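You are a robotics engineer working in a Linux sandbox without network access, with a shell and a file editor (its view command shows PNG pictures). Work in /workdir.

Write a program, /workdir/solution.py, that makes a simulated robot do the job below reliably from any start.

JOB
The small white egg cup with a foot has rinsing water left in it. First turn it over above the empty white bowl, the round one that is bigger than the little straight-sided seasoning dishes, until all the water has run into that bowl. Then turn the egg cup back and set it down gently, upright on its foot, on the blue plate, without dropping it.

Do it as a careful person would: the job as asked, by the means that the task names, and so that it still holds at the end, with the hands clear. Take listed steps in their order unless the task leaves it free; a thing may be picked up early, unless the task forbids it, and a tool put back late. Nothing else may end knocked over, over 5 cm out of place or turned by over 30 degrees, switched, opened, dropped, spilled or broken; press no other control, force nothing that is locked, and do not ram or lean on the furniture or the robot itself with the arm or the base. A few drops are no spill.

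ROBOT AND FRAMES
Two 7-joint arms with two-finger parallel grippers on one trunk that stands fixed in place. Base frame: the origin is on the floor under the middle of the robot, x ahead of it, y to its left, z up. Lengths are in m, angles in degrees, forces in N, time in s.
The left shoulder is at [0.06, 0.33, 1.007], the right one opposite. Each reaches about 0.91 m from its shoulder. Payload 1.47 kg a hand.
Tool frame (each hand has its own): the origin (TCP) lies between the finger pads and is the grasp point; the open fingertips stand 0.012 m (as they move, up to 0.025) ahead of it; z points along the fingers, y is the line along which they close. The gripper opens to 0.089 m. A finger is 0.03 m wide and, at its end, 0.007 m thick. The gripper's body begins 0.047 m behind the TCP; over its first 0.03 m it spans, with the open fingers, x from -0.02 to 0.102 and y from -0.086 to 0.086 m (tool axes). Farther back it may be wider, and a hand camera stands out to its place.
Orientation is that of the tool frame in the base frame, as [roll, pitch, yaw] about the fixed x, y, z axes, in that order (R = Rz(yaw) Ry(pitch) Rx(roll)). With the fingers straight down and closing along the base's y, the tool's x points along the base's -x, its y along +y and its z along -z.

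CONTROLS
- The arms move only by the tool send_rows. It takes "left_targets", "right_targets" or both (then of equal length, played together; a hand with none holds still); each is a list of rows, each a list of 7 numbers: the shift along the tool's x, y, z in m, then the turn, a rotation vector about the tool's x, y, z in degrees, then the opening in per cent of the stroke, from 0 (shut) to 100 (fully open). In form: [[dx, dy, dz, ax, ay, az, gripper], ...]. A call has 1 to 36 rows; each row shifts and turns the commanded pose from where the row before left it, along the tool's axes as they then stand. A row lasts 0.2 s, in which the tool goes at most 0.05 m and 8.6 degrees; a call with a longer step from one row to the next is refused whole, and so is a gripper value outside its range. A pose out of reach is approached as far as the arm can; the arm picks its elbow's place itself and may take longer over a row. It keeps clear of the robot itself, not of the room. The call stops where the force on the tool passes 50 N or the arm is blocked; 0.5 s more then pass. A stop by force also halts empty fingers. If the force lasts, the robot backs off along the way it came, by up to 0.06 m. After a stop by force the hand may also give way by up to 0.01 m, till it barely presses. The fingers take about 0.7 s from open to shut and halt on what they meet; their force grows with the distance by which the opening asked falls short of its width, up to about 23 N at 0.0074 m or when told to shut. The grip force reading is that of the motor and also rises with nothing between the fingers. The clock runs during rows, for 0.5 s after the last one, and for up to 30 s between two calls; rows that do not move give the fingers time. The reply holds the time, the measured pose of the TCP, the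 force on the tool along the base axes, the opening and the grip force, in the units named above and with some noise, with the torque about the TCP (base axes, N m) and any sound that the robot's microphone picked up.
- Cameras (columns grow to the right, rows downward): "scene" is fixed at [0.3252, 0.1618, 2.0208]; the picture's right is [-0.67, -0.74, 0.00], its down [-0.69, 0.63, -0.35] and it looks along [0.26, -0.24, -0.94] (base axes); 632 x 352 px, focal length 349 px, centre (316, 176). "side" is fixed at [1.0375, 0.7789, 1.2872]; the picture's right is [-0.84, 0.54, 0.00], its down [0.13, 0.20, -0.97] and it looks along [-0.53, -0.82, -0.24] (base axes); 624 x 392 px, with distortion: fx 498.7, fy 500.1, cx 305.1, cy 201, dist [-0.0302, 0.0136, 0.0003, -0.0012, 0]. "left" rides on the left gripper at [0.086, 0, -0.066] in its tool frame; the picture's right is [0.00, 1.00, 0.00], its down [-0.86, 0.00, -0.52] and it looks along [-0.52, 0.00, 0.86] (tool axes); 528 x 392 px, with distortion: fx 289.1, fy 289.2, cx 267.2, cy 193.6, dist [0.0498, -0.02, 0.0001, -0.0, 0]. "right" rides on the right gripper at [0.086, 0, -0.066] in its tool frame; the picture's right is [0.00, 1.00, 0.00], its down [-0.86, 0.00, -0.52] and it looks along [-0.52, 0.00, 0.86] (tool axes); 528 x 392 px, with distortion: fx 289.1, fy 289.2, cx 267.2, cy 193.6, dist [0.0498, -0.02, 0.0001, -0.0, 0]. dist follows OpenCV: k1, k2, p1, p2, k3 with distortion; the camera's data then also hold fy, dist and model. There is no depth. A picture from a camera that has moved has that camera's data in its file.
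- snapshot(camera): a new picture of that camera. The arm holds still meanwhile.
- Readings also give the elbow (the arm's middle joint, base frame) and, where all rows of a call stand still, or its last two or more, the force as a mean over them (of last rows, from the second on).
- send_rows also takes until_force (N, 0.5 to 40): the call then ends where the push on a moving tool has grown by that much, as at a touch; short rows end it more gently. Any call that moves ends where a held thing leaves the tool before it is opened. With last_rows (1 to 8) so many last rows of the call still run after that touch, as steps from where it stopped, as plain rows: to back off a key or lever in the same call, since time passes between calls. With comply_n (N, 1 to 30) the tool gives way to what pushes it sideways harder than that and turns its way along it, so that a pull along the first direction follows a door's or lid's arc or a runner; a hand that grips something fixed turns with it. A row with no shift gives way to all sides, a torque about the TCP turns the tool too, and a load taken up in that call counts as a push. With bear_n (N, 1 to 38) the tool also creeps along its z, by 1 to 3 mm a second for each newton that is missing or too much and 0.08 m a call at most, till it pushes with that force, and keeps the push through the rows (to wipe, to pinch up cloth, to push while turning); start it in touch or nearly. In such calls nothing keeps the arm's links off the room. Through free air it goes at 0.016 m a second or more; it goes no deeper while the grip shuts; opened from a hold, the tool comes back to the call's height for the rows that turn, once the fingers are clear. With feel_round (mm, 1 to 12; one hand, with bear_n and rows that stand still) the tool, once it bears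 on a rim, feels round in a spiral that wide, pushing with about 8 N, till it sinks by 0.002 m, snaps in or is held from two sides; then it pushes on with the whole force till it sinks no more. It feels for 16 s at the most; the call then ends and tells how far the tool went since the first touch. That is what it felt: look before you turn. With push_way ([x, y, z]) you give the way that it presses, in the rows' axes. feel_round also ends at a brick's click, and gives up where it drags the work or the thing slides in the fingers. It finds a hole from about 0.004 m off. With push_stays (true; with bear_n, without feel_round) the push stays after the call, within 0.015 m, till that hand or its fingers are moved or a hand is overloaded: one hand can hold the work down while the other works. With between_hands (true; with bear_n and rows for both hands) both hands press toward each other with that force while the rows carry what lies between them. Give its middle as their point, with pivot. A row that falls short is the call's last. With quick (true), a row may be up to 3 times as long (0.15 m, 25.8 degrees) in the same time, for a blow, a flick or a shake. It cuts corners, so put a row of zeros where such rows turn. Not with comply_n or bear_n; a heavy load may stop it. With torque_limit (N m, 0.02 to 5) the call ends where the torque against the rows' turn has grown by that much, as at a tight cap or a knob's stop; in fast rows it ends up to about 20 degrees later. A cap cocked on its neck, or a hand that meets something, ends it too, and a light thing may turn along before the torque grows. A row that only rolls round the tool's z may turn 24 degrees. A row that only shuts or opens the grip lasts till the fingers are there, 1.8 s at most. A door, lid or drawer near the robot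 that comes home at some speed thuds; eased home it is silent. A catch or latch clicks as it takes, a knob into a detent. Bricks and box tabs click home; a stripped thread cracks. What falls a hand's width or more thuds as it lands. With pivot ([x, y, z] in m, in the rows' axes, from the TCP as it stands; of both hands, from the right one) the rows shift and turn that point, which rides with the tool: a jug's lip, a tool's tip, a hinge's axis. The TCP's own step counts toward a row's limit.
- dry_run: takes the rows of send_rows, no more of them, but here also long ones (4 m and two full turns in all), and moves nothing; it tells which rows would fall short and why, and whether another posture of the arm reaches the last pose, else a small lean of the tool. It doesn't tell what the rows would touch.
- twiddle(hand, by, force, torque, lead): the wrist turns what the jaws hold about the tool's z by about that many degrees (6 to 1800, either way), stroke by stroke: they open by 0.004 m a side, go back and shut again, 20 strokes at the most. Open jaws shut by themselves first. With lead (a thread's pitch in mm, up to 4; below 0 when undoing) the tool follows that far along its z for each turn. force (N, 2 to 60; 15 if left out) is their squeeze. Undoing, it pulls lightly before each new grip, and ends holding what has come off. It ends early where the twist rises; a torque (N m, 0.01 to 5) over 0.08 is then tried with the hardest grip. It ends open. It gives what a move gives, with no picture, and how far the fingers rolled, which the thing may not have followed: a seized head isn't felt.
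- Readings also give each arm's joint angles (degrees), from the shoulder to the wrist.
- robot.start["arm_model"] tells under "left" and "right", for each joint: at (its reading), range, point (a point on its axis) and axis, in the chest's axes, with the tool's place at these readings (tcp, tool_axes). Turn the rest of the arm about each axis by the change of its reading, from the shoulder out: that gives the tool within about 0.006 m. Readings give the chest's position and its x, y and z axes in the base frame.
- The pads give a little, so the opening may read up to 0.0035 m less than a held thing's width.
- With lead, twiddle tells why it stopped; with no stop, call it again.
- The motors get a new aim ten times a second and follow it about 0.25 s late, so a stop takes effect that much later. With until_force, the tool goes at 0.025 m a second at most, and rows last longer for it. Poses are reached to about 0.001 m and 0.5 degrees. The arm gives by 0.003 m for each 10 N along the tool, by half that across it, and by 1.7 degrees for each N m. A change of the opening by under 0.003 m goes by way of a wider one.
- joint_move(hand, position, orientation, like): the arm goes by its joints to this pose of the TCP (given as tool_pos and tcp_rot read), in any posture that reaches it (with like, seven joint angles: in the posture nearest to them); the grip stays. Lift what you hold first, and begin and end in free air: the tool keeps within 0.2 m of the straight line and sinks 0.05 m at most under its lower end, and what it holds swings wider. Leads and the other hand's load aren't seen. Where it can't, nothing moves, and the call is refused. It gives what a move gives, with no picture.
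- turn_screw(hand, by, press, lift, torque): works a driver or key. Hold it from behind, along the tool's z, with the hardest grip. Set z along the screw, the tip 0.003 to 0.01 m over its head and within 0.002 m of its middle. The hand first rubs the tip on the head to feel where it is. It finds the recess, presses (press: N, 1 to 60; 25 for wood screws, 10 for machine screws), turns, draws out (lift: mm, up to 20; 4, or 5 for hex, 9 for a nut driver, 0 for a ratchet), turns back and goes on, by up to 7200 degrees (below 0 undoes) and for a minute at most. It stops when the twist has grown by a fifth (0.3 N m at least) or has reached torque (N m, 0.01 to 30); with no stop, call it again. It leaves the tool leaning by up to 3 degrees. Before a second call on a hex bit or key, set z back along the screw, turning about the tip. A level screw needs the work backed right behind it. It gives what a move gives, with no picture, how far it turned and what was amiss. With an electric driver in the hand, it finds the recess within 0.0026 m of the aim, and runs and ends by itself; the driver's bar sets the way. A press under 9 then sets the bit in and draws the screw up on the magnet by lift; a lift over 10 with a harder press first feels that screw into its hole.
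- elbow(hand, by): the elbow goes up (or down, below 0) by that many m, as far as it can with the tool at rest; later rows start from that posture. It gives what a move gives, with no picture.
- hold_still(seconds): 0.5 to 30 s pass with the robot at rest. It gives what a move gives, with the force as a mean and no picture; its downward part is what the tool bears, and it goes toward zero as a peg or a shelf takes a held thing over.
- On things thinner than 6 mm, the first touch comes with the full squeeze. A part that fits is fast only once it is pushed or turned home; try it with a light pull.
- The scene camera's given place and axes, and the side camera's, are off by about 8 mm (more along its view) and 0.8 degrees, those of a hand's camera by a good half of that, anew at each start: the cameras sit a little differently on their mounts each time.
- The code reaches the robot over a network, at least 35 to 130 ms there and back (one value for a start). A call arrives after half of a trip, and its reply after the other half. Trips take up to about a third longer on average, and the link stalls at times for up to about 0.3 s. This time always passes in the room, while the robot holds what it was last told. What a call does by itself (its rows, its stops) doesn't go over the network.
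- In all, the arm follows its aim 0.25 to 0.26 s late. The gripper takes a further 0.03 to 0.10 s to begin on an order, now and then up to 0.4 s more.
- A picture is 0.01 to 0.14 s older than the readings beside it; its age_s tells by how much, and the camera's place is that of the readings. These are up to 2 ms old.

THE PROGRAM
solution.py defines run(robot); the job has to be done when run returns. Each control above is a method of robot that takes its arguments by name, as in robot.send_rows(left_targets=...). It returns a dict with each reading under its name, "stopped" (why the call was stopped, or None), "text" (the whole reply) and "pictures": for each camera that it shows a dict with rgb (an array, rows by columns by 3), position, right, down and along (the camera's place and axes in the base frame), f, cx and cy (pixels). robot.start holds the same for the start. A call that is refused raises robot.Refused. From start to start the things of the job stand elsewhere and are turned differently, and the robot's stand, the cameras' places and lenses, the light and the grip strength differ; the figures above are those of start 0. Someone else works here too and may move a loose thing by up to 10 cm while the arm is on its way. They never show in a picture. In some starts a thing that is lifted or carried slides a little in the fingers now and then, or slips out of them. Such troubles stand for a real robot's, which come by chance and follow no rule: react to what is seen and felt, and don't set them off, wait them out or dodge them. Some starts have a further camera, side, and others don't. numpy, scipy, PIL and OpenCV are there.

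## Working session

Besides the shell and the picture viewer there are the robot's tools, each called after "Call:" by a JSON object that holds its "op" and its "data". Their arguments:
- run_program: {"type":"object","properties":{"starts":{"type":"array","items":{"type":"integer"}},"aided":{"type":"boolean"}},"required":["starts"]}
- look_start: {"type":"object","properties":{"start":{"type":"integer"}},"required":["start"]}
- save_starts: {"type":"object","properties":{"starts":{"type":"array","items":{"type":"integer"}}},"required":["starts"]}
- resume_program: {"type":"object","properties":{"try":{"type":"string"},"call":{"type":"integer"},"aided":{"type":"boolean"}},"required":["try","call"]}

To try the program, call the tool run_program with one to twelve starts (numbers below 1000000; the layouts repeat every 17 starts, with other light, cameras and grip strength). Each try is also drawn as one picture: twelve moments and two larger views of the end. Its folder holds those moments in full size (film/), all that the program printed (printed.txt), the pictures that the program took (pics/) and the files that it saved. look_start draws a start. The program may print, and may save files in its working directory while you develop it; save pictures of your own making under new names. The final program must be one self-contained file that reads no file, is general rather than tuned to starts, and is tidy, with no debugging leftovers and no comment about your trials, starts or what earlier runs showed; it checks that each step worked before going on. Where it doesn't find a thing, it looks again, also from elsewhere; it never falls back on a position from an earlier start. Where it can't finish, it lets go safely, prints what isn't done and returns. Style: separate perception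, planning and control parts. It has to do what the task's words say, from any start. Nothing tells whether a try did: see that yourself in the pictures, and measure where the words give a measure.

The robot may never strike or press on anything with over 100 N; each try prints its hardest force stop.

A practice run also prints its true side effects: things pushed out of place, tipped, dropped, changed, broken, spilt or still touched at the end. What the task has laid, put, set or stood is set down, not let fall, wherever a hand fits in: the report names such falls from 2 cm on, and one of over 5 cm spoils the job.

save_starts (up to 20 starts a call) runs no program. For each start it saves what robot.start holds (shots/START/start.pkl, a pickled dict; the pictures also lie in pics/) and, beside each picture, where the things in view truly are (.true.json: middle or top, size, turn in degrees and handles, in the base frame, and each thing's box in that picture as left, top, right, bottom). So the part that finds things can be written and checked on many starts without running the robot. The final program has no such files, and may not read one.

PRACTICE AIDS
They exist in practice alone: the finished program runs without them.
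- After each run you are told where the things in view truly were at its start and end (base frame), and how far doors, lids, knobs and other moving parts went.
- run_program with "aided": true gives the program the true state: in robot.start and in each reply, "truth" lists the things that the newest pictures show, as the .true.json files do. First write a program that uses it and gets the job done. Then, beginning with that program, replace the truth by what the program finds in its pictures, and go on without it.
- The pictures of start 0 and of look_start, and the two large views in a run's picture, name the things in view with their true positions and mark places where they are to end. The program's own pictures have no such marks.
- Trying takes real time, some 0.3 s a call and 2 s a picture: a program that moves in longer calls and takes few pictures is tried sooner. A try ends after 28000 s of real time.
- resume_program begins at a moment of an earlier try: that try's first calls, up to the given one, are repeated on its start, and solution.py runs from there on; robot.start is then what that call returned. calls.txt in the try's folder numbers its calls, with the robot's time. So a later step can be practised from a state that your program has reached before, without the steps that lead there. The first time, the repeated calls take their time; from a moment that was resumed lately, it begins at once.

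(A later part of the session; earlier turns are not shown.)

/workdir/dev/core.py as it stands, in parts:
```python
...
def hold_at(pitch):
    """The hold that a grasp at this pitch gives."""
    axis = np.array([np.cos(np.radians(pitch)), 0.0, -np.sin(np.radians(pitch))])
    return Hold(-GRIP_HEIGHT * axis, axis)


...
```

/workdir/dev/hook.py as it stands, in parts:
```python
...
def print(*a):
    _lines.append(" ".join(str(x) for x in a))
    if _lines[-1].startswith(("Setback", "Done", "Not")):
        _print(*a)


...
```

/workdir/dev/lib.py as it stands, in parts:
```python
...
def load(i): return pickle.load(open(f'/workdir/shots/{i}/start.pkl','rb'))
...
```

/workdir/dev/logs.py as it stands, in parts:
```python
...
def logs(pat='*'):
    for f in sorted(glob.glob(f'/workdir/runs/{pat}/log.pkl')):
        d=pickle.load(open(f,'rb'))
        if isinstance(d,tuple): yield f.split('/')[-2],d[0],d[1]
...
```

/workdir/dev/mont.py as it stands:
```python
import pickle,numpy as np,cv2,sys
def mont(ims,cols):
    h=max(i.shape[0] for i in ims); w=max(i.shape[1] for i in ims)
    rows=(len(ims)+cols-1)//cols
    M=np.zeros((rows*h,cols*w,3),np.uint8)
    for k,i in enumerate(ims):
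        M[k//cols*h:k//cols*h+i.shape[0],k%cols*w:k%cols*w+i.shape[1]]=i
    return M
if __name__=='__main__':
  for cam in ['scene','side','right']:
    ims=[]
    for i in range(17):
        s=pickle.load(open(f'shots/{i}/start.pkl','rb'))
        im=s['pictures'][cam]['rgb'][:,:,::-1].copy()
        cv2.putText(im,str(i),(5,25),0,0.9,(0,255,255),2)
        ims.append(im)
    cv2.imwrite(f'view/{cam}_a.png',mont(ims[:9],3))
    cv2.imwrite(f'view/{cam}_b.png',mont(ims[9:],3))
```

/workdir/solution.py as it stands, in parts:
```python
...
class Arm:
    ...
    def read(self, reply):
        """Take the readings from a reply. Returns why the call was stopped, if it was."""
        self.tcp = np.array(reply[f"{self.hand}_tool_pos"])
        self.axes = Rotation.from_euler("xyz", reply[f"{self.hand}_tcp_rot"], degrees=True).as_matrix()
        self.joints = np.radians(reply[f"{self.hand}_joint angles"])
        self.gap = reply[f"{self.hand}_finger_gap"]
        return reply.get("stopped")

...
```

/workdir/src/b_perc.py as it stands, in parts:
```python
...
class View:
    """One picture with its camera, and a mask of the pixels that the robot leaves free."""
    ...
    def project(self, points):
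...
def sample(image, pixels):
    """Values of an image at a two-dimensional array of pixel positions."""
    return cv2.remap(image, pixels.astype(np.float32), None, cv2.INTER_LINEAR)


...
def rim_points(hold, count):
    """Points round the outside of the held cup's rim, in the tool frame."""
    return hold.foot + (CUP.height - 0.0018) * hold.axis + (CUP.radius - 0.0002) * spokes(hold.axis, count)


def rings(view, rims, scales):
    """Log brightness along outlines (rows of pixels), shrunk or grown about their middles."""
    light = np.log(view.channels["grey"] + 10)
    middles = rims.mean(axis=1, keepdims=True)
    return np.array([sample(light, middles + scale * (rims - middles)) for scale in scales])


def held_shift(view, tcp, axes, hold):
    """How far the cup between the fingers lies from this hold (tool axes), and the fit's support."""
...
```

```bash
cd /workdir && cat src/d_ctrl.py dev/hook.py dev/build.py dev/summ.py
```

```text
# =============================================================================
# Control
# =============================================================================

HANDS = ("right", "left")
MAX_ROWS = 36
MAX_STEPS = 20
MOVED = 0.018                       # a dish this far from where it was has been moved
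SLID = 0.005                        # a held cup this far from where it was has slid
LOOKOUTS = [np.array([0.72, y, COUNTER]) for y in (-0.05, -0.40, 0.30)]


class Setback(Exception):
    """A step didn't work out: get clear, look again and go on."""


class DeadEnd(Exception):
    """The job can't be finished."""


class Arm:
    """One arm, with its latest readings."""

    def __init__(self, robot, hand):
        self.robot, self.hand = robot, hand
        self.chain = Chain(robot.start, hand)
        self.opening = 100
        self.parked = False
        self.read(robot.start)

    def read(self, reply):
        """Take the readings from a reply. Returns why the call was stopped, if it was."""
        self.tcp = np.array(reply[f"{self.hand}_tool_pos"])
        self.axes = Rotation.from_euler("xyz", reply[f"{self.hand}_tcp_rot"], degrees=True).as_matrix()
        self.joints = np.radians(reply[f"{self.hand}_joint angles"])
        self.gap = reply[f"{self.hand}_finger_gap"]
        return reply.get("stopped")

    @property
    def pose(self):
        return np.r_[self.tcp, Rotation.from_matrix(self.axes @ LEVEL_TOOL.T).as_euler("ZYX", degrees=True)]

    def grips_cup(self):
        return self.opening == 0 and HELD_GAP - 0.012 < self.gap < HELD_GAP + 0.006

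    def to_base(self, points):
        return self.tcp + points @ self.axes.T

    def links(self):
        return self.chain.parts(self.joints, STROKE)[:4]

    def gripper(self):
        return [self.to_base(part) for part in hand_parts(round(self.gap, 3))]

    def send(self, rows, **options):
        rows = [[*map(float, row), self.opening] for row in rows]
        return self.read(self.robot.send_rows(**{f"{self.hand}_targets": rows}, **options))

    def check_at(self, pose):
        turn = Rotation.from_matrix(self.axes.T @ axes_of(pose)).magnitude()
        if np.linalg.norm(pose[:3] - self.tcp) > 0.008 or turn > np.radians(3):
            raise Setback(f"the {self.hand} hand fell short of its aim")

    def play(self, path, step, turn, **options):
        """Go through the poses in even rows. Returns why the arm was stopped, if it was."""
        here = self.pose
        here[5] += 360 * round((path[0][5] - here[5]) / 360)
        poses = resample(np.vstack([here, *path]), step, turn)
        for first in range(0, len(poses), MAX_ROWS):
            tcp, axes, rows = self.tcp, self.axes, []
            for pose in poses[first:first + MAX_ROWS]:
                turn_by = Rotation.from_matrix(axes.T @ axes_of(pose)).as_rotvec(degrees=True)
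                rows.append(np.r_[axes.T @ (pose[:3] - tcp), turn_by])
                tcp, axes = pose[:3], axes_of(pose)
            stopped = self.send(rows, **options)
            if stopped:
                return stopped
            self.check_at(pose)
        return None

    def follow(self, path, step=0.012, turn=4):
        stopped = self.play(path, step, turn)
        if stopped:
            raise Setback(stopped)

    def touch_down(self, pose):
        """Sink slowly to a little under the pose. Returns whether something was met."""
        return bool(self.play([moved(pose, -0.015 * UP)], 0.002, 4, until_force=2.5))

    def swing(self, position, axes, joints):
        """Go through free air to a place and turn of the tool, in the posture nearest to the joints."""
        angles = Rotation.from_matrix(axes).as_euler("xyz", degrees=True)
        stopped = self.read(self.robot.joint_move(hand=self.hand, position=position.tolist(),
                                                  orientation=angles.tolist(), like=np.degrees(joints).tolist()))
        if stopped:
            raise Setback(stopped)

    def swing_to(self, pose):
        self.parked = False
        self.swing(pose[:3], axes_of(pose), self.chain.posture(pose))
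        self.check_at(pose)

    def park(self):
        """Draw the hand in and turn the arm to its own side, out of the way and out of the pictures."""
        if self.parked:
            return
        excess = apart(self.tcp, self.chain.shoulder) - 0.55
        if excess > 0:
            self.follow([moved(self.pose, -excess * heading(self.chain.bearing(self.tcp)))], 0.03)
        joints = self.chain.parking(self.joints)
        self.swing(*self.chain.frames(joints)[:2], joints)
        self.parked = True

    def grip(self, opening):
        self.opening = opening
        self.send([np.zeros(6)])

    def wait(self, seconds):
        self.read(self.robot.hold_still(seconds=seconds))


class Cameras:
    """Takes pictures and sets each camera's mounting error right."""

    def __init__(self, robot, arms):
        self.robot, self.arms = robot, arms
        self.fixed = [name for name in robot.start["pictures"] if name not in HANDS]
        self.errors = {name: np.zeros(3) for name in robot.start["pictures"]}

    def picture(self, name):
        return self.robot.snapshot(camera=name)["pictures"][name]

    def calibrate(self, hand, picture):
        """Find a hand camera's error from a picture that shows its fingers fully open."""
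        error, support = mount_error(View(picture), self.arms[hand].tcp, self.arms[hand].axes)
        if support > 0.5:
            self.errors[hand] = error

    def view(self, name, picture):
        if name in HANDS:
            return View(picture, self.arms[name].axes @ self.errors[name], slack=0.008)
        return View(picture, self.errors[name])

    def masked_view(self, name, picture):
        view = self.view(name, picture)
        for hand, arm in self.arms.items():
            view.hide(arm.gripper() if hand == name else arm.gripper() + arm.links())
        return view


class Job:
    """The steps of the job, and how far it has come."""

    def __init__(self, robot):
        self.robot = robot
        self.arms = {hand: Arm(robot, hand) for hand in HANDS}
        self.chains = {hand: arm.chain for hand, arm in self.arms.items()}
        self.cameras = Cameras(robot, self.arms)
        self.layout = Layout()
        self.arm = self.arms[HANDS[0]]      # the arm at work
        self.hold = None                    # how it holds the cup, if it does
        self.fullest = 0.0                  # the sharpest waterline seen in the cup
        self.turned_over = self.emptied = False

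    # ---- looking ------------------------------------------------------------

    def survey(self):
        """Calibrate the cameras and find the three dishes."""
        cameras, pictures = self.cameras, self.robot.start["pictures"]
        for hand in HANDS:
            cameras.calibrate(hand, pictures[hand])
        views = {name: cameras.masked_view(name, picture) for name, picture in pictures.items()}
        unseen = [dish for dish in (PLATE, BOWL, CUP) if not self.layout.update(list(views.values()), dish)]
        for name in cameras.fixed:
            cameras.errors[name] = self.layout.offset_of(views[name])
        for dish in unseen:
            self.find(dish)

    def look(self, *dishes, anywhere=False):
        """Take new pictures and update the dishes' places. Returns whether the last dish was seen."""
        arm = self.arm
        views = [self.cameras.masked_view(name, self.cameras.picture(name))
                 for name in (arm.hand, *self.cameras.fixed)]
        if self.hold:
            for view in views:
                view.hide([arm.to_base(cup_part(self.hold))])
        return [self.layout.update(views, dish, anywhere) for dish in dishes][-1]

    def confirm(self, *dishes):
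        """Make sure that the last of the dishes is still where it was. Returns its small correction."""
        dish = dishes[-1]
        before = self.layout.places[dish]
        if not self.look(*dishes):
            raise Setback(f"the {dish.name} isn't in sight")
        if apart(self.layout.places[dish], before) > MOVED:
            raise Setback(f"the {dish.name} isn't where it was")
        return self.layout.places[dish] - before

    def find(self, dish):
        """Look for a dish from here, then from above its last place and from along the counter."""
        if self.look(dish):
            return
        last = [self.layout.places[dish]] if dish in self.layout.places else []
        for place in last + LOOKOUTS:
            if self.go_to_lookout(place) and self.look(dish, anywhere=True):
                return
        raise DeadEnd(f"the {dish.name} isn't standing anywhere in sight")

    def go_to_lookout(self, place):
        """Bring a hand's camera over the place. Returns whether that could be done."""
        dishes = self.layout.obstacles()
        if self.hold:
            arm = self.arm
            plan = plan_lookout(arm.chain, arm.joints, arm.pose, self.hold, place, dishes)
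            if plan:
                arm.follow(plan.path[1:])
        else:
            hand = min(HANDS, key=lambda name: apart(place, self.chains[name].shoulder))
            plan = plan_lookout(self.chains[hand], None, None, hold_at(PITCHES[0]), place, dishes)
            if plan:
                self.bring_in(hand, plan.path[0])
        return plan is not None

    def look_into_cup(self, hold):
        """The hold as the hand's camera shows it, or None, and the waterline in the cup."""
        arm = self.arm
        view = self.cameras.view(arm.hand, self.cameras.picture(arm.hand))
        shift, support = held_shift(view, arm.tcp, arm.axes, hold)
        seen = hold._replace(foot=hold.foot + shift) if support > 0.5 else None
        return seen, waterline(view, arm.tcp, arm.axes, seen or hold)

    def check_hold(self):
        """Make sure that the cup is still in the fingers as it was. Returns its waterline."""
        if not self.arm.grips_cup():
            raise Setback("the egg cup isn't in the fingers")
        seen, line = self.look_into_cup(self.hold)
        self.fullest = max(self.fullest, line)
        slide = (seen.foot - self.hold.foot) * [1, 0, 1] if seen else np.zeros(3)
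        if np.linalg.norm(slide) > SLID:
            self.hold = self.hold._replace(foot=self.hold.foot + slide)
            raise Setback("the egg cup has slid in the fingers")
        return line

    # ---- the steps ----------------------------------------------------------

    def bring_in(self, hand, pose):
        """Put this hand to work at a pose over the counter, with the other arm out of its way."""
        for other in HANDS:
            if other != hand:
                self.arms[other].park()
        self.arm = self.arms[hand]
        self.arm.swing_to(pose)
        self.cameras.calibrate(hand, self.cameras.picture(hand))

    def pick(self):
        """Close in on the cup by stages, looking before each, then grasp and lift it."""
        places = self.layout.places
        hand, plan = choose_arm(self.chains, places[CUP], self.layout, self.emptied)
        if plan is None:
            raise DeadEnd("neither arm can take the egg cup")
        self.bring_in(hand, plan.path[0])
        arm, yaw, hold = self.arm, plan.path[0][3], hold_at(plan.path[0][4])
        for distance, step in ((0.085, 0.025), (0.05, 0.012), (0.0, 0.012)):
            self.confirm(PLATE, BOWL, CUP)
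            grasp = upright(hold, places[CUP], yaw)
            path = [arm.pose, standoff(grasp, distance), grasp]
            if not rehearse(arm.chain, arm.joints, path, self.layout.obstacles(), STROKE):
                raise Setback("the way to the egg cup isn't clear")
            arm.follow(path[1:2], step)
        seen, _ = self.look_into_cup(hold)
        if seen is None or np.linalg.norm(seen.foot - hold.foot) > 0.009:
            raise Setback("the egg cup isn't between the fingers")
        arm.grip(0)
        self.hold = hold
        self.check_hold()
        arm.follow([carried(hold, places[CUP], yaw)], 0.01)
        self.check_hold()

    def pour(self):
        """Carry the cup to the bowl, turn it over there and turn it back."""
        arm, hold = self.arm, self.hold
        self.look(PLATE, BOWL)
        plan = plan_pour(arm.chain, arm.joints, arm.pose, hold, self.layout.places[BOWL], self.layout.obstacles())
        if plan is None:
            self.pass_on()
            return
        path = plan.path[1:]
        tilts = np.array([tilt_of(pose, hold) for pose in path])
        dry, drained = np.searchsorted(tilts, [DRY_TILT, DRAINED_TILT]) + 1
        arm.follow(path[:1])
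        self.check_hold()
        try:
            arm.follow(path[1:dry], turn=3)
            self.check_hold()
            path[dry:, :3] += self.confirm(BOWL)
            arm.follow(path[dry:drained], 0.02, 4)
            with suppress(Setback):         # by now it does no harm to fall short
                arm.follow(path[drained:], 0.02, 5)
            arm.wait(2)
        finally:
            reached = np.abs(tilts - tilt_of(arm.pose, hold)).argmin()
            arm.follow(path[reached::-1], 0.02, 5 if reached >= dry else 3)
        again, self.turned_over = self.turned_over, True
        self.emptied = self.check_hold() < 0.6 * self.fullest or again

    def set_on_plate(self):
        arm = self.arm
        self.look(BOWL, PLATE)
        spots = plate_spots(arm.chain, self.layout.places[PLATE])
        plan = plan_set_down(arm.chain, arm.joints, arm.pose, self.hold, spots, self.layout.obstacles())
        if plan is None:
            self.pass_on()
            return
        _, over, down, _ = plan.path
        arm.follow([over], 0.018)
        self.check_hold()
        self.set_down(moved(down, self.confirm(PLATE)))
        self.find(CUP)

    def pass_on(self):
        """Stand the cup on the counter, where a new grasp gets further with the job."""
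        plans = [(choose_arm(self.chains, spot, self.layout, self.emptied)[1], spot)
                 for spot in counter_spots(self.layout)]
        bound = OUT_OF_REACH * (1 if self.emptied else 2)
        self.set_on_counter([(plan.cost, spot) for plan, spot in plans if plan and plan.cost < bound])
        self.find(CUP)

    def set_on_counter(self, spots):
        arm = self.arm
        plan = plan_set_down(arm.chain, arm.joints, arm.pose, self.hold, spots, self.layout.obstacles())
        if plan is None:
            raise DeadEnd("the next step is out of reach")
        _, over, down, _ = plan.path
        arm.follow([over])
        self.check_hold()
        self.set_down(down)

    def set_down(self, down):
        """Lower the cup till its foot touches, let go and draw the hand back."""
        arm = self.arm
        arm.follow([moved(down, 0.02 * UP)])
        for allowed in (0.005, 0.005, 0.012):
            if not arm.touch_down(down):
                raise Setback("the egg cup's foot met nothing")
            if arm.tcp[2] - down[2] < allowed:
                break
        else:
            raise Setback("the egg cup met something on its way down")
        self.layout.places[CUP] = arm.to_base(self.hold.foot)
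        arm.grip(100)
        self.hold = None
        arm.follow([standoff(arm.pose)])
        arm.follow([viewpoint(down)], 0.025)

    # ---- setbacks -----------------------------------------------------------

    def get_clear(self):
        """Bring a held cup upright to carrying height, or an empty hand up over the dishes."""
        arm = self.arm
        if self.hold and not arm.grips_cup():
            self.layout.places[CUP] = arm.to_base(self.hold.foot)
            self.hold = None
        if self.hold:
            arm.follow([carried(self.hold, arm.to_base(self.hold.foot), arm.pose[3])], 0.01, 3)
        else:
            arm.grip(100)
            arm.follow([moved(arm.pose, max(COUNTER + 0.22 - arm.tcp[2], 0.001) * UP)], 0.02)

    def regroup(self):
        self.get_clear()
        self.find(CUP if not self.hold else PLATE if self.emptied else BOWL)

    def let_go(self):
        """Stand a held cup on the counter and get the hand clear."""
        for _ in range(3):
            with suppress(Setback, DeadEnd, self.robot.Refused):
                self.get_clear()
                if self.hold:
                    self.set_on_counter(list(enumerate(counter_spots(self.layout))))
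                return

    # ---- the whole ----------------------------------------------------------

    def do(self):
        self.survey()
        set_back = False
        for _ in range(MAX_STEPS):
            try:
                if set_back:
                    self.regroup()
                    set_back = False
                if self.hold and self.emptied:
                    self.set_on_plate()
                elif self.hold:
                    self.pour()
                elif self.emptied and self.layout.on_plate(self.layout.places[CUP]):
                    return
                else:
                    self.pick()
            except (Setback, self.robot.Refused) as setback:
                print(f"Setback: {setback}.")
                set_back = True
        raise DeadEnd("there were too many setbacks")

    def left_undone(self):
        steps = ["the egg cup isn't standing on the plate"]
        if not self.emptied:
            steps.insert(0, "the water isn't in the bowl")
        if self.hold:
            steps.append("it is still held, for want of a safe place")
        return "; ".join(steps)


def run(robot):
    job = Job(robot)
    try:
        job.do()
        print("Done: the egg cup is emptied into the bowl and stands on the plate.")
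    except (DeadEnd, Setback, robot.Refused) as reason:
        job.let_go()
        print(f"Not done, as {reason}: {job.left_undone()}.")


# ---- practice-only logging hook ----
import pickle as _pickle
np.set_printoptions(precision=1, suppress=True, linewidth=200)
_NAMES = {"egg cup": "egg cup", "bowl": "dip bowl", "plate": "dinner plate"}
_lines = []
_print = print


def print(*a):
    _lines.append(" ".join(str(x) for x in a))
    if _lines[-1].startswith(("Setback", "Done", "Not")):
        _print(*a)


class _Proxy:
    def __init__(self, robot):
        self._robot, self.start, self.Refused = robot, robot.start, robot.Refused
        self.n, self.log, self.truth, self.job, self.t = 0, [], {}, None, 0
        self._see(robot.start, "start")

    def _see(self, reply, name):
        for t in reply.get("truth") or []:
            if t["name"] not in _NAMES.values():
                continue
            old = self.truth.get(t["name"])
            c = np.array(t["centre"])
            held = self.job and self.job.hold and t["name"] == "egg cup"
            if old is not None and not held and np.linalg.norm(c - old["centre"]) > 0.004:
                print(f"   TRUTH call {self.n} {name}: {t['name']} {np.array(old['centre'])*1e3} -> {c*1e3} tilt {t.get('tilt')}"
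                      f" tcp {self.job.arm.tcp*1e3 if self.job.arm else None}")
            self.truth[t["name"]] = t

    def __getattr__(self, name):
        def call(**kw):
            reply = getattr(self._robot, name)(**kw)
            self.n += 1
            self.t = reply.get("time_s", self.t)
            self._see(reply, name)
            odd = {k: v for k, v in reply.items() if "reach" in k or "heard" in k or (k == "stopped" and v and "as was asked" not in v)}
            if odd:
                print(f"   call {self.n} {name} t={self.t}: {odd}")
            job = self.job
            if name == "snapshot":
                self.log.append(dict(n=self.n, cam=kw["camera"], pic=dict(reply["pictures"][kw["camera"]]), truth=dict(self.truth),
                                     hand=job.arm and job.arm.hand, hold=job.hold and tuple(job.hold),
                                     places={d.name: p for d, p in job.layout.places.items()}, mounts=dict(job.cameras.errors),
                                     arms={h: dict(tcp=a.tcp, axes=a.axes, joints=a.joints, gap=a.gap) for h, a in job.arms.items()}))
            return reply
        return call


_P = None


def _head(what):
    return f"{_P.n:3} {_P.t:5.1f} {what}"


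_update = Layout.update


def _update2(self, views, dish, anywhere=False):
    ok = _update(self, views, dish, anywhere)
    t = _P.truth.get(_NAMES[dish.name])
    if ok:
        place = self.places[dish]
        print(_head("look"), f"{dish.name:8} ev 1", ((place - t["centre"])[:2] if t else place) * 1e3)
    else:
        print(_head("UNSEEN"), dish.name, anywhere)
    return ok


Layout.update = _update2
_into = Job.look_into_cup


def _into2(self, hold):
    seen, line = _into(self, hold)
    arm, t = self.arm, _P.truth.get("egg cup")
    out = f"gap {arm.gap*1e3:.1f} line {line:.2f} " + (f"mid {(seen.foot + 0.031 * seen.axis) * 1e3}" if seen else "UNSEEN")
    if t:
        out += f" | true mid {arm.axes.T @ (np.array(t['centre']) - arm.tcp)*1e3} tilt {t.get('tilt')} nominal {tilt_of(arm.pose, hold):.1f}"
    print(_head("hold" if self.hold else "open"), out)
    return seen, line


Job.look_into_cup = _into2
_touch = Arm.touch_down


def _touch2(self, pose):
    met = _touch(self, pose)
    print(_head("touch"), met, (self.tcp - pose[:3]) * 1e3)
    return met


Arm.touch_down = _touch2
_init = Job.__init__


def _init2(self, robot):
    robot.job = None
    _init(self, robot)
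    robot.job = self


Job.__init__ = _init2
_run = run


def run(robot):
    global _P
    proxy = _P = _Proxy(robot)
    try:
        _run(proxy)
    finally:
        print("hand", proxy.job.arm and proxy.job.arm.hand, "mounts", {k: v * 1e3 for k, v in proxy.job.cameras.errors.items()}, "t", proxy.t)
        open("notes.txt", "w").write("\n".join(_lines) + "\n")
        start = {k: v for k, v in robot.start.items()}
        _pickle.dump((start, proxy.log), open("log.pkl", "wb"))
import sys,glob
parts=sorted(glob.glob('/workdir/src/[a-y]_*.py'))
txt=''.join(open(p).read() for p in parts)
open('/workdir/dev/core.py','w').write(txt)
if len(sys.argv)>1:
    extra=''.join(open('/workdir/dev/'+a).read() for a in sys.argv[1:] if a!='final')
    open('/workdir/solution.py','w').write(txt+extra)
import sys,glob,re,numpy as np
for r in sorted(glob.glob(f'/workdir/runs/{sys.argv[1]}*')):
    try: L=open(r+'/notes.txt').read().splitlines()
    except FileNotFoundError: continue
    M=[];D=[]
    for l in L:
        m=re.search(r'hold.*true mid \[(.*?)\] tilt (\d+) nominal ([\d.]+)',l)
        if m: M.append([float(x) for x in m.group(1).split()]);D.append(abs(float(m.group(2))-float(m.group(3))))
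    S=np.array([[float(x) for x in m.group(1).split()] for m in (re.search(r'hold gap \S+ line \S+ mid \[(.*?)\]',l) for l in L) if m] or [[0,0,0]])
    ev=[l[:170] for l in L if re.search('TRUTH|Setback|Not|heard|reach|UNSEEN egg|UNSEEN$|UNSEEN \\||stopped',l)]
    E={}
    for l in L:
        m=re.search(r'look (egg cup|bowl|plate) +ev (-?[\d.]+) \[(.*?)\]',l)
        if m: E.setdefault(m.group(1),[]).append((float(m.group(2)),np.hypot(*[float(x) for x in m.group(3).split()][:2])))
    print(r.split('/')[-1],'seen',np.abs(S-[-15.6,0,9]).max(0).round(1),'slide',np.ptp(M,axis=0).round(1) if M else None,'dtilt',round(max(D),1) if D else None,' '.join(f'{k[:3]} err<={max(d for _,d in v):.0f}' for k,v in E.items() if M),*['\n    '+e for e in ev])
```

```bash
cd /workdir && python3 dev/build.py hook.py && python3 -c "import ast;ast.parse(open('solution.py').read())" && ls runs | tail -5
```

```text
012_start151
012_start32
012_start49
012_start66
012_start83
```

Call:
{"op": "run_program", "data": {"starts": [0,15,8], "aided": true}}

```text
start 0: the program ran to its end; ended at 77 s after 52 calls; force stops 0; side effects: none; picture: runs/013_start0/film.png
truly, at the start (base frame, m): egg cup middle [0.654, -0.078, 0.931], turned 21.0 degrees; dip bowl middle [0.692, -0.36, 0.927], turned 20.0 degrees; dinner plate middle [0.665, 0.244, 0.912], turned -167.0 degrees
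truly, at the end (base frame, m): egg cup middle [0.664, 0.242, 0.937], turned 41.0 degrees; dip bowl middle [0.692, -0.36, 0.927], turned 20.0 degrees; dinner plate middle [0.665, 0.244, 0.912], turned -167.0 degrees; kitchen scale tare button middle [0.884, 0.31, 0.919], slid to -0.0 (shut 0.0, open 0.002)
truly, parts that move: top drawer slides from 0 (shut) to 475 (open) mm: 0 at the start, 0 to 0 on the way, 0 at the end; kitchen scale tare button slides from 0 (shut) to 2 (open) mm: -0 at the start, -0 to -0 on the way, -0 at the end; second drawer slides from 0 (shut) to 475 (open) mm: 0 at the start, 0 to 0 on the way, 0 at the end
Done: the egg cup is emptied into the bowl and stands on the plate.

start 15: the program ran to its end; ended at 120 s after 100 calls; force stops 0; side effects: none; picture: runs/013_start15/film.png
truly, at the start (base frame, m): egg cup middle [0.819, -0.182, 0.931], turned 162.0 degrees; dip bowl middle [0.759, -0.347, 0.927], turned -143.0 degrees; dinner plate middle [0.744, 0.337, 0.912], turned -178.0 degrees
truly, at the end (base frame, m): egg cup middle [0.744, 0.341, 0.937], turned -164.0 degrees; dip bowl middle [0.759, -0.347, 0.927], turned -143.0 degrees; dinner plate middle [0.744, 0.337, 0.912], turned -178.0 degrees; kitchen scale tare button middle [0.934, 0.31, 0.919], slid to -0.0 (shut 0.0, open 0.002)
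truly, parts that move: top drawer slides from 0 (shut) to 475 (open) mm: 0 at the start, 0 to 0 on the way, 0 at the end; second drawer slides from 0 (shut) to 475 (open) mm: 0 at the start, 0 to 0 on the way, 0 at the end; kitchen scale tare button slides from 0 (shut) to 2 (open) mm: -0 at the start, -0 to -0 on the way, -0 at the end
Setback: the egg cup isn't where it was.
Done: the egg cup is emptied into the bowl and stands on the plate.

start 8: the program ran to its end; ended at 104 s after 93 calls; force stops 0; side effects: none; picture: runs/013_start8/film.png
truly, at the start (base frame, m): egg cup middle [0.601, -0.071, 0.931], turned 12.0 degrees; dip bowl middle [0.653, -0.212, 0.927], turned 44.0 degrees; dinner plate middle [0.656, 0.279, 0.912], turned 177.0 degrees
truly, at the end (base frame, m): egg cup middle [0.656, 0.279, 0.937], turned 60.0 degrees; dip bowl middle [0.653, -0.212, 0.927], turned 44.0 degrees; dinner plate middle [0.656, 0.279, 0.912], turned 177.0 degrees; kitchen scale tare button middle [0.884, 0.36, 0.919], slid to -0.0 (shut 0.0, open 0.002)
truly, parts that move: top drawer slides from 0 (shut) to 475 (open) mm: 0 at the start, 0 to 0 on the way, 0 at the end; kitchen scale tare button slides from 0 (shut) to 2 (open) mm: -0 at the start, -0 to -0 on the way, -0 at the end
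Setback: the egg cup isn't between the fingers.
Setback: the egg cup isn't between the fingers.
Done: the egg cup is emptied into the bowl and stands on the plate.
```

```bash
cd /workdir && python3 dev/summ.py 013; cat runs/013_start8/notes.txt; cat runs/013_start0/notes.txt
```

```text
013_start0 seen [1.4 1.1 1.8] slide [0.4 1.1 1.2] dtilt 0.8 pla err<=7 bow err<=7 egg err<=2
013_start15 seen [2.5 2.4 4. ] slide [2.1 2.2 3.6] dtilt 0.6 pla err<=7 bow err<=8 egg err<=30 
       TRUTH call 57 send_rows: egg cup [753.  -2. 931.] -> [758.  22. 931.] tilt 0 tcp [ 657.    44.6 1138.7] 
       TRUTH call 58 snapshot: egg cup [758.  22. 931.] -> [763.  46. 931.] tilt 0 tcp [687.6  30.8 992.1] 
       TRUTH call 59 snapshot: egg cup [763.  46. 931.] -> [764.  50. 931.] tilt 0 tcp [687.6  30.8 992.1] 
       TRUTH call 60 snapshot: egg cup [764.  50. 931.] -> [768.  68. 931.] tilt 0 tcp [687.6  30.8 992.1] 
    Setback: the egg cup isn't where it was. 
       TRUTH call 61 send_rows: egg cup [768.  68. 931.] -> [773.  91. 931.] tilt 0 tcp [687.6  30.8 992.1]
013_start8 seen [3.  1.2 1.4] slide [1.  0.4 1. ] dtilt 0.6 pla err<=5 bow err<=5 egg err<=3 
    Setback: the egg cup isn't between the fingers. 
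    Setback: the egg cup isn't between the fingers.
  0   0.0 look plate    ev 1 [-3.2 -3.4]
  0   0.0 look bowl     ev 1 [-1.   0.4]
  0   0.0 look egg cup  ev 1 [0.6 1.1]
  6  12.4 look plate    ev 1 [-0.6 -0.4]
  6  12.4 look bowl     ev 1 [-1.5 -3. ]
  6  12.4 look egg cup  ev 1 [ 0.2 -1.8]
 10  15.3 look plate    ev 1 [-1.4 -0. ]
 10  15.3 look bowl     ev 1 [-0.8 -3.4]
 10  15.3 look egg cup  ev 1 [ 0.2 -1.4]
 14  17.3 look plate    ev 1 [-1.5 -0. ]
 14  17.3 look bowl     ev 1 [-1.2 -3. ]
 14  17.3 look egg cup  ev 1 [ 0.  -1.6]
 16  19.6 open gap 88.8 line 0.37 mid [-37.   -6.   22.9] | true mid [-16.7  -1.1   8.9] tilt 0 nominal 0.1
Setback: the egg cup isn't between the fingers.
 21  23.1 look egg cup  ev 1 [ 0.9 -1.4]
 26  26.4 look plate    ev 1 [-0.4 -0.4]
 26  26.4 look bowl     ev 1 [ 0. -4.]
 26  26.4 look egg cup  ev 1 [ 1.1 -2.2]
 30  29.2 look plate    ev 1 [-1.4 -0. ]
 30  29.2 look bowl     ev 1 [-0.3 -4.2]
 30  29.2 look egg cup  ev 1 [ 1.1 -1.4]
 34  31.2 look plate    ev 1 [-1.5 -0.1]
 34  31.2 look bowl     ev 1 [ 0.3 -4.4]
 34  31.2 look egg cup  ev 1 [ 0.8 -2.2]
 36  33.5 open gap 88.8 line 0.35 mid [-36.4  -5.7  21.7] | true mid [-17.1  -0.5   7.6] tilt 0 nominal 0.4
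Setback: the egg cup isn't between the fingers.
 41  37.0 look egg cup  ev 1 [ 1.6 -1.4]
 46  40.2 look plate    ev 1 [-0.5 -0.4]
 46  40.2 look bowl     ev 1 [-0.3 -4.1]
 46  40.2 look egg cup  ev 1 [ 0.4 -2.8]
 50  43.1 look plate    ev 1 [-1.4 -0. ]
 50  43.1 look bowl     ev 1 [ 0.4 -5.1]
 50  43.1 look egg cup  ev 1 [ 1.3 -2.6]
 54  45.2 look plate    ev 1 [-1.5 -0.1]
 54  45.2 look bowl     ev 1 [-0.2 -4.7]
 54  45.2 look egg cup  ev 1 [ 0.2 -2.2]
 56  47.3 open gap 88.8 line 0.48 mid [-13.6  -1.1   9.1] | true mid [-14.6  -1.9   6.9] tilt 0 nominal 0.2
 58  49.3 hold gap 47.8 line 0.55 mid [-13.4   1.1   8.8] | true mid [-14.8  -0.1   7.2] tilt 0 nominal 0.2
 60  51.8 hold gap 47.8 line 0.61 mid [-12.6   0.5   7.6] | true mid [-14.8  -0.3   6.8] tilt 1 nominal 0.4
 63  51.8 look plate    ev 1 [-1.5 -0. ]
 63  51.8 look bowl     ev 1 [-0.7 -3.8]
 65  56.4 hold gap 47.8 line 0.46 mid [-13.7   1.2   8.6] | true mid [-15.5  -0.    6.8] tilt 0 nominal 0.2
 67  58.6 hold gap 47.8 line 0.15 mid [-14.3   1.2   8.6] | true mid [-15.4   0.1   6.7] tilt 18 nominal 18.4
 70  58.6 look bowl     ev 1 [ 0.6 -2.2]
 77  84.6 hold gap 47.8 line 0.10 mid [-13.7   1.2   8.4] | true mid [-15.1  -0.1   6.6] tilt 0 nominal 0.2
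 80  84.6 look bowl     ev 1 [ 0.9 -2.4]
 80  84.6 look plate    ev 1 [-1.5 -0. ]
 82  92.0 hold gap 47.8 line 0.09 mid [-12.7   0.5   7.6] | true mid [-14.5  -0.    7.6] tilt 0 nominal 0.4
 85  92.0 look plate    ev 1 [ 2.2 -0.8]
 87  97.9 touch True [-0.4  1.1 -1.2]
 93 103.3 look egg cup  ev 1 [ 2.5 -2. ]
Done: the egg cup is emptied into the bowl and stands on the plate.
hand right mounts {'scene': array([ 5.2, -0. ,  0. ]), 'right': array([ 2.7, -4.7,  3.7]), 'left': array([ 0.9,  1.3, -0.7]), 'side': array([-17.1,   0.1,   0. ])} t 103.3
  0   0.0 look plate    ev 1 [-2.8 -6.2]
  0   0.0 look bowl     ev 1 [ 1.2 -2.4]
  0   0.0 look egg cup  ev 1 [-0.9 -1.1]
  6  11.2 look plate    ev 1 [-1.7 -1.7]
  6  11.2 look bowl     ev 1 [ 1.6 -1.2]
  6  11.2 look egg cup  ev 1 [0.1 1.5]
 10  14.2 look plate    ev 1 [-2.3 -2.4]
 10  14.2 look bowl     ev 1 [ 2.6 -5.7]
 10  14.2 look egg cup  ev 1 [0.3 1.3]
 14  16.3 look plate    ev 1 [-2.4 -2.5]
 14  16.3 look bowl     ev 1 [ 2.9 -6.2]
 14  16.3 look egg cup  ev 1 [0.5 2.1]
 16  18.8 open gap 88.6 line 0.16 mid [-15.4   1.6   9.3] | true mid [-15.9   2.3   7.8] tilt 0 nominal 0.2
 18  20.8 hold gap 49.1 line 0.27 mid [-14.5  -1.1   9.6] | true mid [-15.5   0.    8.1] tilt 1 nominal 0.2
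 20  23.6 hold gap 49.1 line 0.21 mid [-14.2  -0.8   9.4] | true mid [-15.1   0.1   8.7] tilt 0 nominal 0.4
 23  23.6 look plate    ev 1 [-2.3 -1.7]
 23  23.6 look bowl     ev 1 [ 2.8 -5.9]
 25  30.9 hold gap 49.1 line 0.34 mid [-14.7  -0.9  10.2] | true mid [-15.3  -0.    8.5] tilt 0 nominal 0.1
 27  33.3 hold gap 49.1 line 0.43 mid [-14.2  -0.2   9.2] | true mid [-15.2   0.1   8.7] tilt 19 nominal 18.4
 30  33.3 look bowl     ev 1 [0.9 1. ]
 36  56.6 hold gap 49.1 line 0.11 mid [-14.6  -0.   10.8] | true mid [-15.1   1.1   9.3] tilt 1 nominal 0.3
 39  56.6 look bowl     ev 1 [1.3 0.9]
 39  56.6 look plate    ev 1 [-2.5 -3.4]
 41  65.5 hold gap 49.1 line 0.09 mid [-14.8  -0.3  10.2] | true mid [-15.1   0.8   9. ] tilt 0 nominal 0.3
 44  65.5 look plate    ev 1 [0.1 0.1]
 46  71.3 touch True [-1.2 -1.3 -0.4]
 52  76.8 look egg cup  ev 1 [-1.4  1.1]
Done: the egg cup is emptied into the bowl and stands on the plate.
hand right mounts {'scene': array([-6.9,  8.5,  0. ]), 'right': array([  2.1,  -4.2, -10. ]), 'left': array([ 1. ,  0.8, -2.9]), 'side': array([6.8, 9.3, 0. ])} t 76.8
```

```bash
cd /workdir && cat dev/logs.py dev/t_held*.py | head -150; ls dev
```

```text
import pickle,glob,numpy as np
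from core import *
def logs(pat='*'):
    for f in sorted(glob.glob(f'/workdir/runs/{pat}/log.pkl')):
        d=pickle.load(open(f,'rb'))
        if isinstance(d,tuple): yield f.split('/')[-2],d[0],d[1]
def view_of(start,e,held=False):
    cam=e['cam'];A=e['arms']
    v=View(e['pic'],A[cam]['axes']@e['mounts'][cam],0.008) if cam in A else View(e['pic'],e['mounts'][cam])
    for h,a in A.items():
        g=round(a['gap'],3);grip=[a['tcp']+p@a['axes'].T for p in hand_parts(g)]
        v.hide(grip if h==cam else Chain(start,h).parts(a['joints'],g)[:4]+grip)
    if held and e['hold']:
        a=A[e['hand']];v.hide([a['tcp']+cup_part(Hold(*e['hold']))@a['axes'].T])
    return v
from logs import *
from mont import mont
ims=[];keep=[]
for name,start,L in logs():
    H=[e for e in L if e['cam']==e['hand'] and 'egg cup' in e['truth'] and np.linalg.norm(e['truth']['egg cup']['centre']-e['arms'][e['hand']]['tcp'])<0.03]
    for e in H: keep.append((name,e))
pickle.dump(keep,open('held.pkl','wb'));print(len(keep))
rng=np.random.default_rng(0)
for k in rng.choice(len(keep),24,replace=False):
    name,e=keep[k];im=e['pic']['rgb'][192:392,150:390,::-1].copy();im=cv2.resize(im,None,fx=1.35,fy=1.35);cv2.putText(im,f"{name[9:]}:{e['n']}",(2,14),0,.5,(0,0,255),1);ims.append(im)
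cv2.imwrite('../view/z.png',mont(ims,6))
from logs import *
import time,sys
np.set_printoptions(precision=1,suppress=True,linewidth=200)
keep=pickle.load(open('held.pkl','rb'))
def cup_in_hand(view, tcp, axes, foot, axis):
    def state(values):
        swung = Rotation.from_rotvec([0, values[3], 0]).apply(axis)
        return foot + CUP.height * (axis - swung) + values[:3], swung
    def outline(values):
        return tcp + cup_outline(*state(values)) @ axes.T
    steps=np.arange(-0.022, 0.022, 0.001)
    shifts = np.array(list(product(steps, [-0.001,0,0.001], steps)))
    middle = view.project(outline(np.zeros(4))[::2,0] + (shifts @ axes.T)[:, None])
    centre=middle.mean(axis=1,keepdims=True)
    grey = np.log(view.channels["grey"]+10)
    def at(k): return sample(grey,centre+k*(middle-centre))
    crest=at(0.955)
    outer=crest-at(1.035);inner=crest-at(0.84)
    outer=np.where(outer>0,outer,-W*outer)
    score = np.mean((outer / (outer + K)+A*inner/(np.abs(inner)+0.08)) * sample(view.free, middle), axis=1)
    values, support = fit_outline(view, "grey", outline, 0, [*shifts[score.argmax()], 0],
                                  [0.002, 0.001, 0.002, 0.1], (3, 3, 2.5))
    return *state(values), support,score.max(),state([*shifts[score.argmax()], 0])[0]
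VV=[View(e['pic'],e['arms'][e['hand']]['axes']@e['mounts'][e['cam']]) for _,e in keep[::2]]
for K,W,A in((0.3,0.3,0.5),(0.6,0.3,0.25),(0.6,0.0,0.0),(1,0.3,0.1)):
  R=[]
  for v,(name,e) in zip(VV,keep[::2]):
    a=e['arms'][e['hand']]
    foot,axis,sup,sc,f0=cup_in_hand(v,a['tcp'],a['axes'],*hold_at(30))
    t=e['truth']['egg cup'];mid=a['axes'].T@(t['centre']-a['tcp']);ax0=hold_at(30).axis
    rim=foot+.062*axis;trim=mid+.031*ax0;d=rim-trim;d0=f0+.062*ax0-trim
    R.append([d@ax0*1e3,d@[.5,0,.866]*1e3,d0@ax0*1e3,d0@[.5,0,.866]*1e3,d[1]*1e3,np.degrees(np.arctan2(-axis[2],axis[0]))-30,sup*100,sc*100,a['gap']*1e3,t['tilt']])
  R=np.array(R)
  for m in (R[:,8]>60,(R[:,8]<60)&(R[:,9]<90),R[:,9]>90):
    print(K,W,A,m.sum(),'bad',(np.abs(R[m,0])>4).sum(),(np.abs(R[m,2])>4).sum(),'\n',np.percentile(R[m,:8],[0,50,100],axis=0))
from logs import *
import time,sys
np.set_printoptions(precision=1,suppress=True,linewidth=200)
keep=pickle.load(open('held.pkl','rb'))
def cup_in_hand(view, tcp, axes, foot, axis):
    def state(values):
        swung = Rotation.from_rotvec([0, values[3], 0]).apply(axis)
        return foot + CUP.height * (axis - swung) + values[:3], swung
    def outline(values):
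        return tcp + cup_outline(*state(values)) @ axes.T
    steps=np.arange(-0.022, 0.022, 0.001)
    shifts = np.array(list(product(steps, [-0.001,0,0.001], steps)))
    middle = view.project(outline(np.zeros(4))[::2,0] + (shifts @ axes.T)[:, None])
    centre=middle.mean(axis=1,keepdims=True)
    grey = np.log(view.channels["grey"]+10)
    def at(k): return sample(grey,centre+k*(middle-centre))
    crest=at(0.955)
    outer=crest-at(1.035);inner=crest-at(0.84)
    outer=np.where(outer>0,outer,-W*outer)
    score = np.mean((outer / (outer + K)+A*inner/(np.abs(inner)+0.08)) * sample(view.free, middle), axis=1)
    values, support = fit_outline(view, "grey", outline, 0, [*shifts[score.argmax()], 0],
                                  [0.002, 0.001, 0.002, 0.1], (3, 3, 2.5))
    return *state(values), support,score.max(),state([*shifts[score.argmax()], 0])[0]

from mont import mont
K,W,A=0.6,0.0,0.08
ims=[];R={}
for name,e in keep:
    a=e['arms'][e['hand']];v=View(e['pic'],a['axes']@e['mounts'][e['cam']])
    foot,axis,sup,sc,f0=cup_in_hand(v,a['tcp'],a['axes'],*hold_at(30))
    t=e['truth']['egg cup'];mid=a['axes'].T@(t['centre']-a['tcp']);ax0=hold_at(30).axis
    rim=foot+.062*axis;trim=mid+.031*ax0;d=rim-trim
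    R.setdefault((name,e['hand']),[]).append([d@ax0*1e3,d@[.5,0,.866]*1e3,np.degrees(np.arctan2(-axis[2],axis[0]))-30])
    if abs(d@ax0)>.0035:
        k=1.5;im=cv2.resize(e['pic']['rgb'][192:392,150:390,::-1],None,fx=k,fy=k)
        for F,X,c in((foot,axis,(0,0,255)),(mid-.031*ax0,ax0,(0,255,0))):
            for u in v.project(a['tcp']+cup_outline(F,X)[:,0]@a['axes'].T): cv2.circle(im,tuple(((u-[150,192]+.5)*k).astype(int)),1,c,-1)
        cv2.putText(im,f"{name[9:]}:{e['n']} {d@ax0*1e3:.0f} s{sup:.2f}",(2,14),0,.5,(0,0,255),1);ims.append(im)
print(len(ims));cv2.imwrite('../view/z.png',mont(ims[:20],5))
print(np.percentile([np.ptp(r,axis=0) for r in R.values()],[50,80,90,100],axis=0))
from logs import *
import time
np.set_printoptions(precision=1,suppress=True,linewidth=200)
keep=pickle.load(open('held.pkl','rb'));R={};A=[];t0=time.time()
for name,e in keep:
    a=e['arms'][e['hand']];v=View(e['pic'],a['axes']@e['mounts'][e['cam']]);h=hold_at(30)
    sh,sup=held_shift(v,a['tcp'],a['axes'],*h)
    t=e['truth']['egg cup'];mid=a['axes'].T@(t['centre']-a['tcp']);d=h.foot+sh+.031*h.axis-mid
    r=[d@h.axis*1e3,d@[.5,0,.866]*1e3,d[1]*1e3,sup*100,a['gap']*1e3,t['tilt']];A.append(r)
    if a['gap']<.06 and t['tilt']<90:R.setdefault((name,e['hand']),[]).append(r[:3])
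A=np.array(A);print((time.time()-t0)/len(keep))
for m in (A[:,4]>60,(A[:,4]<60)&(A[:,5]<90),A[:,5]>90): print(np.percentile(A[m,:4],[0,2,50,98,100],axis=0).T)
print(np.percentile([np.ptp(r,axis=0) for r in R.values()],[50,80,90,100],axis=0))
build.py
core.py
exp2.py
exp3.py
fitctl.py
held.pkl
hook.py
kin.py
lib.py
logs.py
mont.py
o0.txt
o1.txt
sheet.py
stand.pkl
summ.py
t_cal.py
t_coll.py
t_fing.py
t_fuse.py
t_held.py
t_held2.py
t_held3.py
t_held4.py
t_links.py
t_plan.py
t_rand.py
t_rect.py
t_search.py
t_search2.py
t_sweep.py
t_sweep2.py
t_thr.py
t_weak.py
t_wet.py
thr0.pkl
thr1.pkl
```

```bash
cd /workdir/dev && cat > t_h5.py <<'E'
from logs import *
from mont import mont
import sys
ims=[]
for name,start,L in logs(sys.argv[1]):
  for e in L:
    if e['n'] not in map(int,sys.argv[2:]): continue
    a=e['arms'][e['hand']];v=View(e['pic'],a['axes']@e['mounts'][e['cam']]);h=hold_at(30)
    sh,sup=held_shift(v,a['tcp'],a['axes'],h)
    t=e['truth']['egg cup'];mid=a['axes'].T@(t['centre']-a['tcp'])
    k=2.5;im=cv2.resize(e['pic']['rgb'][152:392,130:410,::-1],None,fx=k,fy=k)
    for F,c in((h.foot+sh,(0,0,255)),(mid-.031*h.axis,(0,255,0))):
        for u in v.project(a['tcp']+rim_points(h._replace(foot=F),36)@a['axes'].T): cv2.circle(im,tuple(((u-[130,152]+.5)*k).astype(int)),1,c,-1)
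    cv2.putText(im,f"{name[9:]}:{e['n']} s{sup:.2f}",(2,14),0,.5,(0,0,255),1);ims.append(im)
cv2.imwrite('../view/z.png',mont(ims,3))
E
python3 t_h5.py 013_start8 16 36 56
```

```text
(no output)
```

View /workdir/view/z.png

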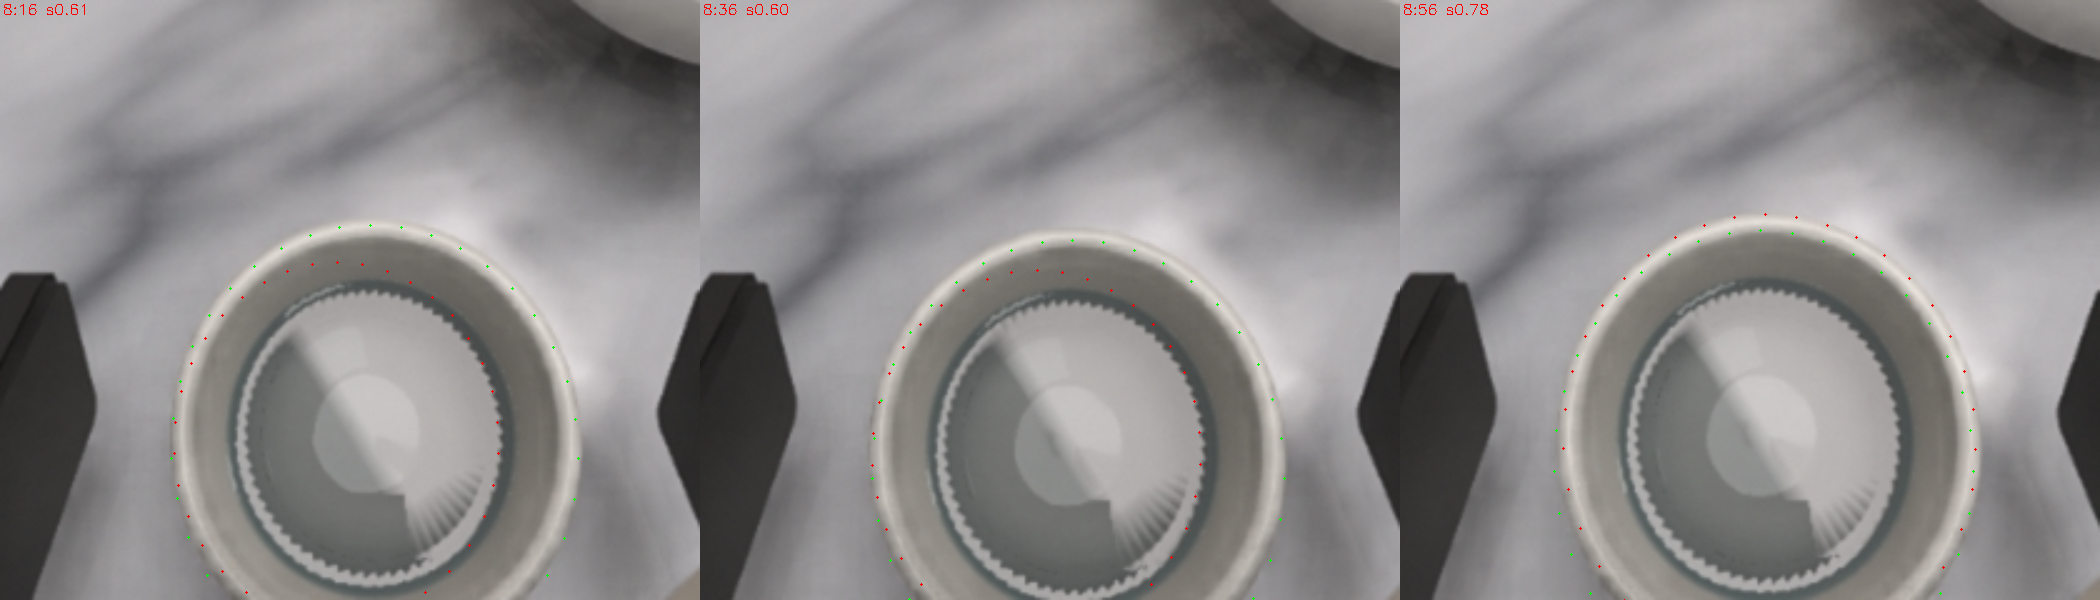

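```bash
cd /workdir/dev && python3 t_held.py && cat > t_h6.py <<'E'
from logs import *
import time,sys
np.set_printoptions(precision=3,suppress=True,linewidth=200)
keep=pickle.load(open('held.pkl','rb'))
along, across = np.arange(-0.024, 0.024, 0.0012), np.arange(-0.0072, 0.0073, 0.0012)
shifts = np.array(list(product(along, across, along)))
h=hold_at(30);out=[]
for name,e in keep:
    a=e['arms'][e['hand']];t=e['truth']['egg cup']
    if t['tilt']>90: continue
    v=View(e['pic'],a['axes']@e['mounts'][e['cam']])
    mid=a['axes'].T@(t['centre']-a['tcp']);true=mid-.031*h.axis-h.foot
    rims = v.project(a['tcp'] + (rim_points(h, 36) + shifts[:, None]) @ a['axes'].T)
    wall, crest, outside = rings(v, rims, (0.84, 0.955, 1.035));free=sample(v.free,rims)
    border, ridge = np.maximum(crest - outside, 0), crest - wall
    near=np.linalg.norm(shifts-true,axis=1)<0.006;far=np.linalg.norm(shifts-true,axis=1)>0.009
    r=[]
    b=border/(border+.6);b2=border/(border+.15);rr=ridge/(np.abs(ridge)+.08);ab=np.abs(crest-outside);ab=ab/(ab+.1)
    for s in (b+.08*rr, b+.16*rr, b2+.3*rr, b2+.6*rr, b2*(1+rr), ab*(1+rr), np.minimum(b2,np.maximum(rr,0)), b*(1+rr)):
        s=(s*free).mean(1);k=s.argmax()
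        r.append([s[far].max()/s[near].max(),abs((shifts[k]-true)@h.axis)*1e3])
    out.append((name,e['n'],a['gap'],r))
R=np.array([o[3] for o in out]);print(len(R))
print(np.percentile(R[...,0],[50,90,98,99.5,100],axis=0));print(np.percentile(R[...,1],[50,90,98,99.5,100],axis=0))
for k in np.argsort(-R[:,0,0])[:10]: print(out[k][:3],R[k,:,0])
E
time python3 t_h6.py
```

```text
678
634
[[0.607 0.626 0.639 0.699 0.563 0.889 0.568 0.559]
 [0.7   0.715 0.734 0.795 0.655 0.971 0.67  0.646]
 [0.772 0.781 0.784 0.846 0.733 1.038 0.763 0.71 ]
 [0.943 0.871 0.812 0.868 0.787 1.071 0.815 0.887]
 [1.102 0.976 0.868 0.88  0.868 1.142 0.857 1.058]]
[[ 0.644  0.641  0.7    0.767  0.7    1.5    0.837  0.638]
 [ 1.699  1.553  1.658  1.759  1.658  5.711  1.865  1.549]
 [ 2.318  2.154  2.26   2.505  2.284  9.213  2.577  2.249]
 [ 3.055  2.556  2.763  2.881  2.763 11.535  3.148  2.778]
 [24.709  3.091  4.12   4.12   4.12  18.913  4.301 19.51 ]]
('013_start8', 36, 0.0888) [1.102 0.937 0.868 0.837 0.868 1.05  0.857 1.058]
('013_start8', 16, 0.0888) [1.069 0.917 0.815 0.825 0.832 1.042 0.785 0.989]
('010_start30007', 11, 0.0889) [0.999 0.976 0.85  0.863 0.825 0.976 0.799 1.047]
('013_start8', 56, 0.0888) [0.948 0.875 0.784 0.735 0.766 1.018 0.697 0.9  ]
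('009_start7', 11, 0.0887) [0.919 0.838 0.727 0.745 0.681 0.949 0.659 0.821]
('009_start8', 11, 0.0888) [0.913 0.849 0.781 0.789 0.717 1.009 0.673 0.817]
('011_start21', 11, 0.0889) [0.901 0.816 0.757 0.804 0.643 0.977 0.624 0.731]
('011_start19', 11, 0.0888) [0.884 0.781 0.705 0.742 0.633 1.02  0.531 0.702]
('012_start100', 11, 0.0888) [0.867 0.8   0.742 0.795 0.7   0.953 0.704 0.73 ]
('011_start17', 11, 0.0885) [0.854 0.782 0.702 0.777 0.572 0.964 0.564 0.624]
real	1m26.272s
user	1m28.193s
sys	0m2.684s
```

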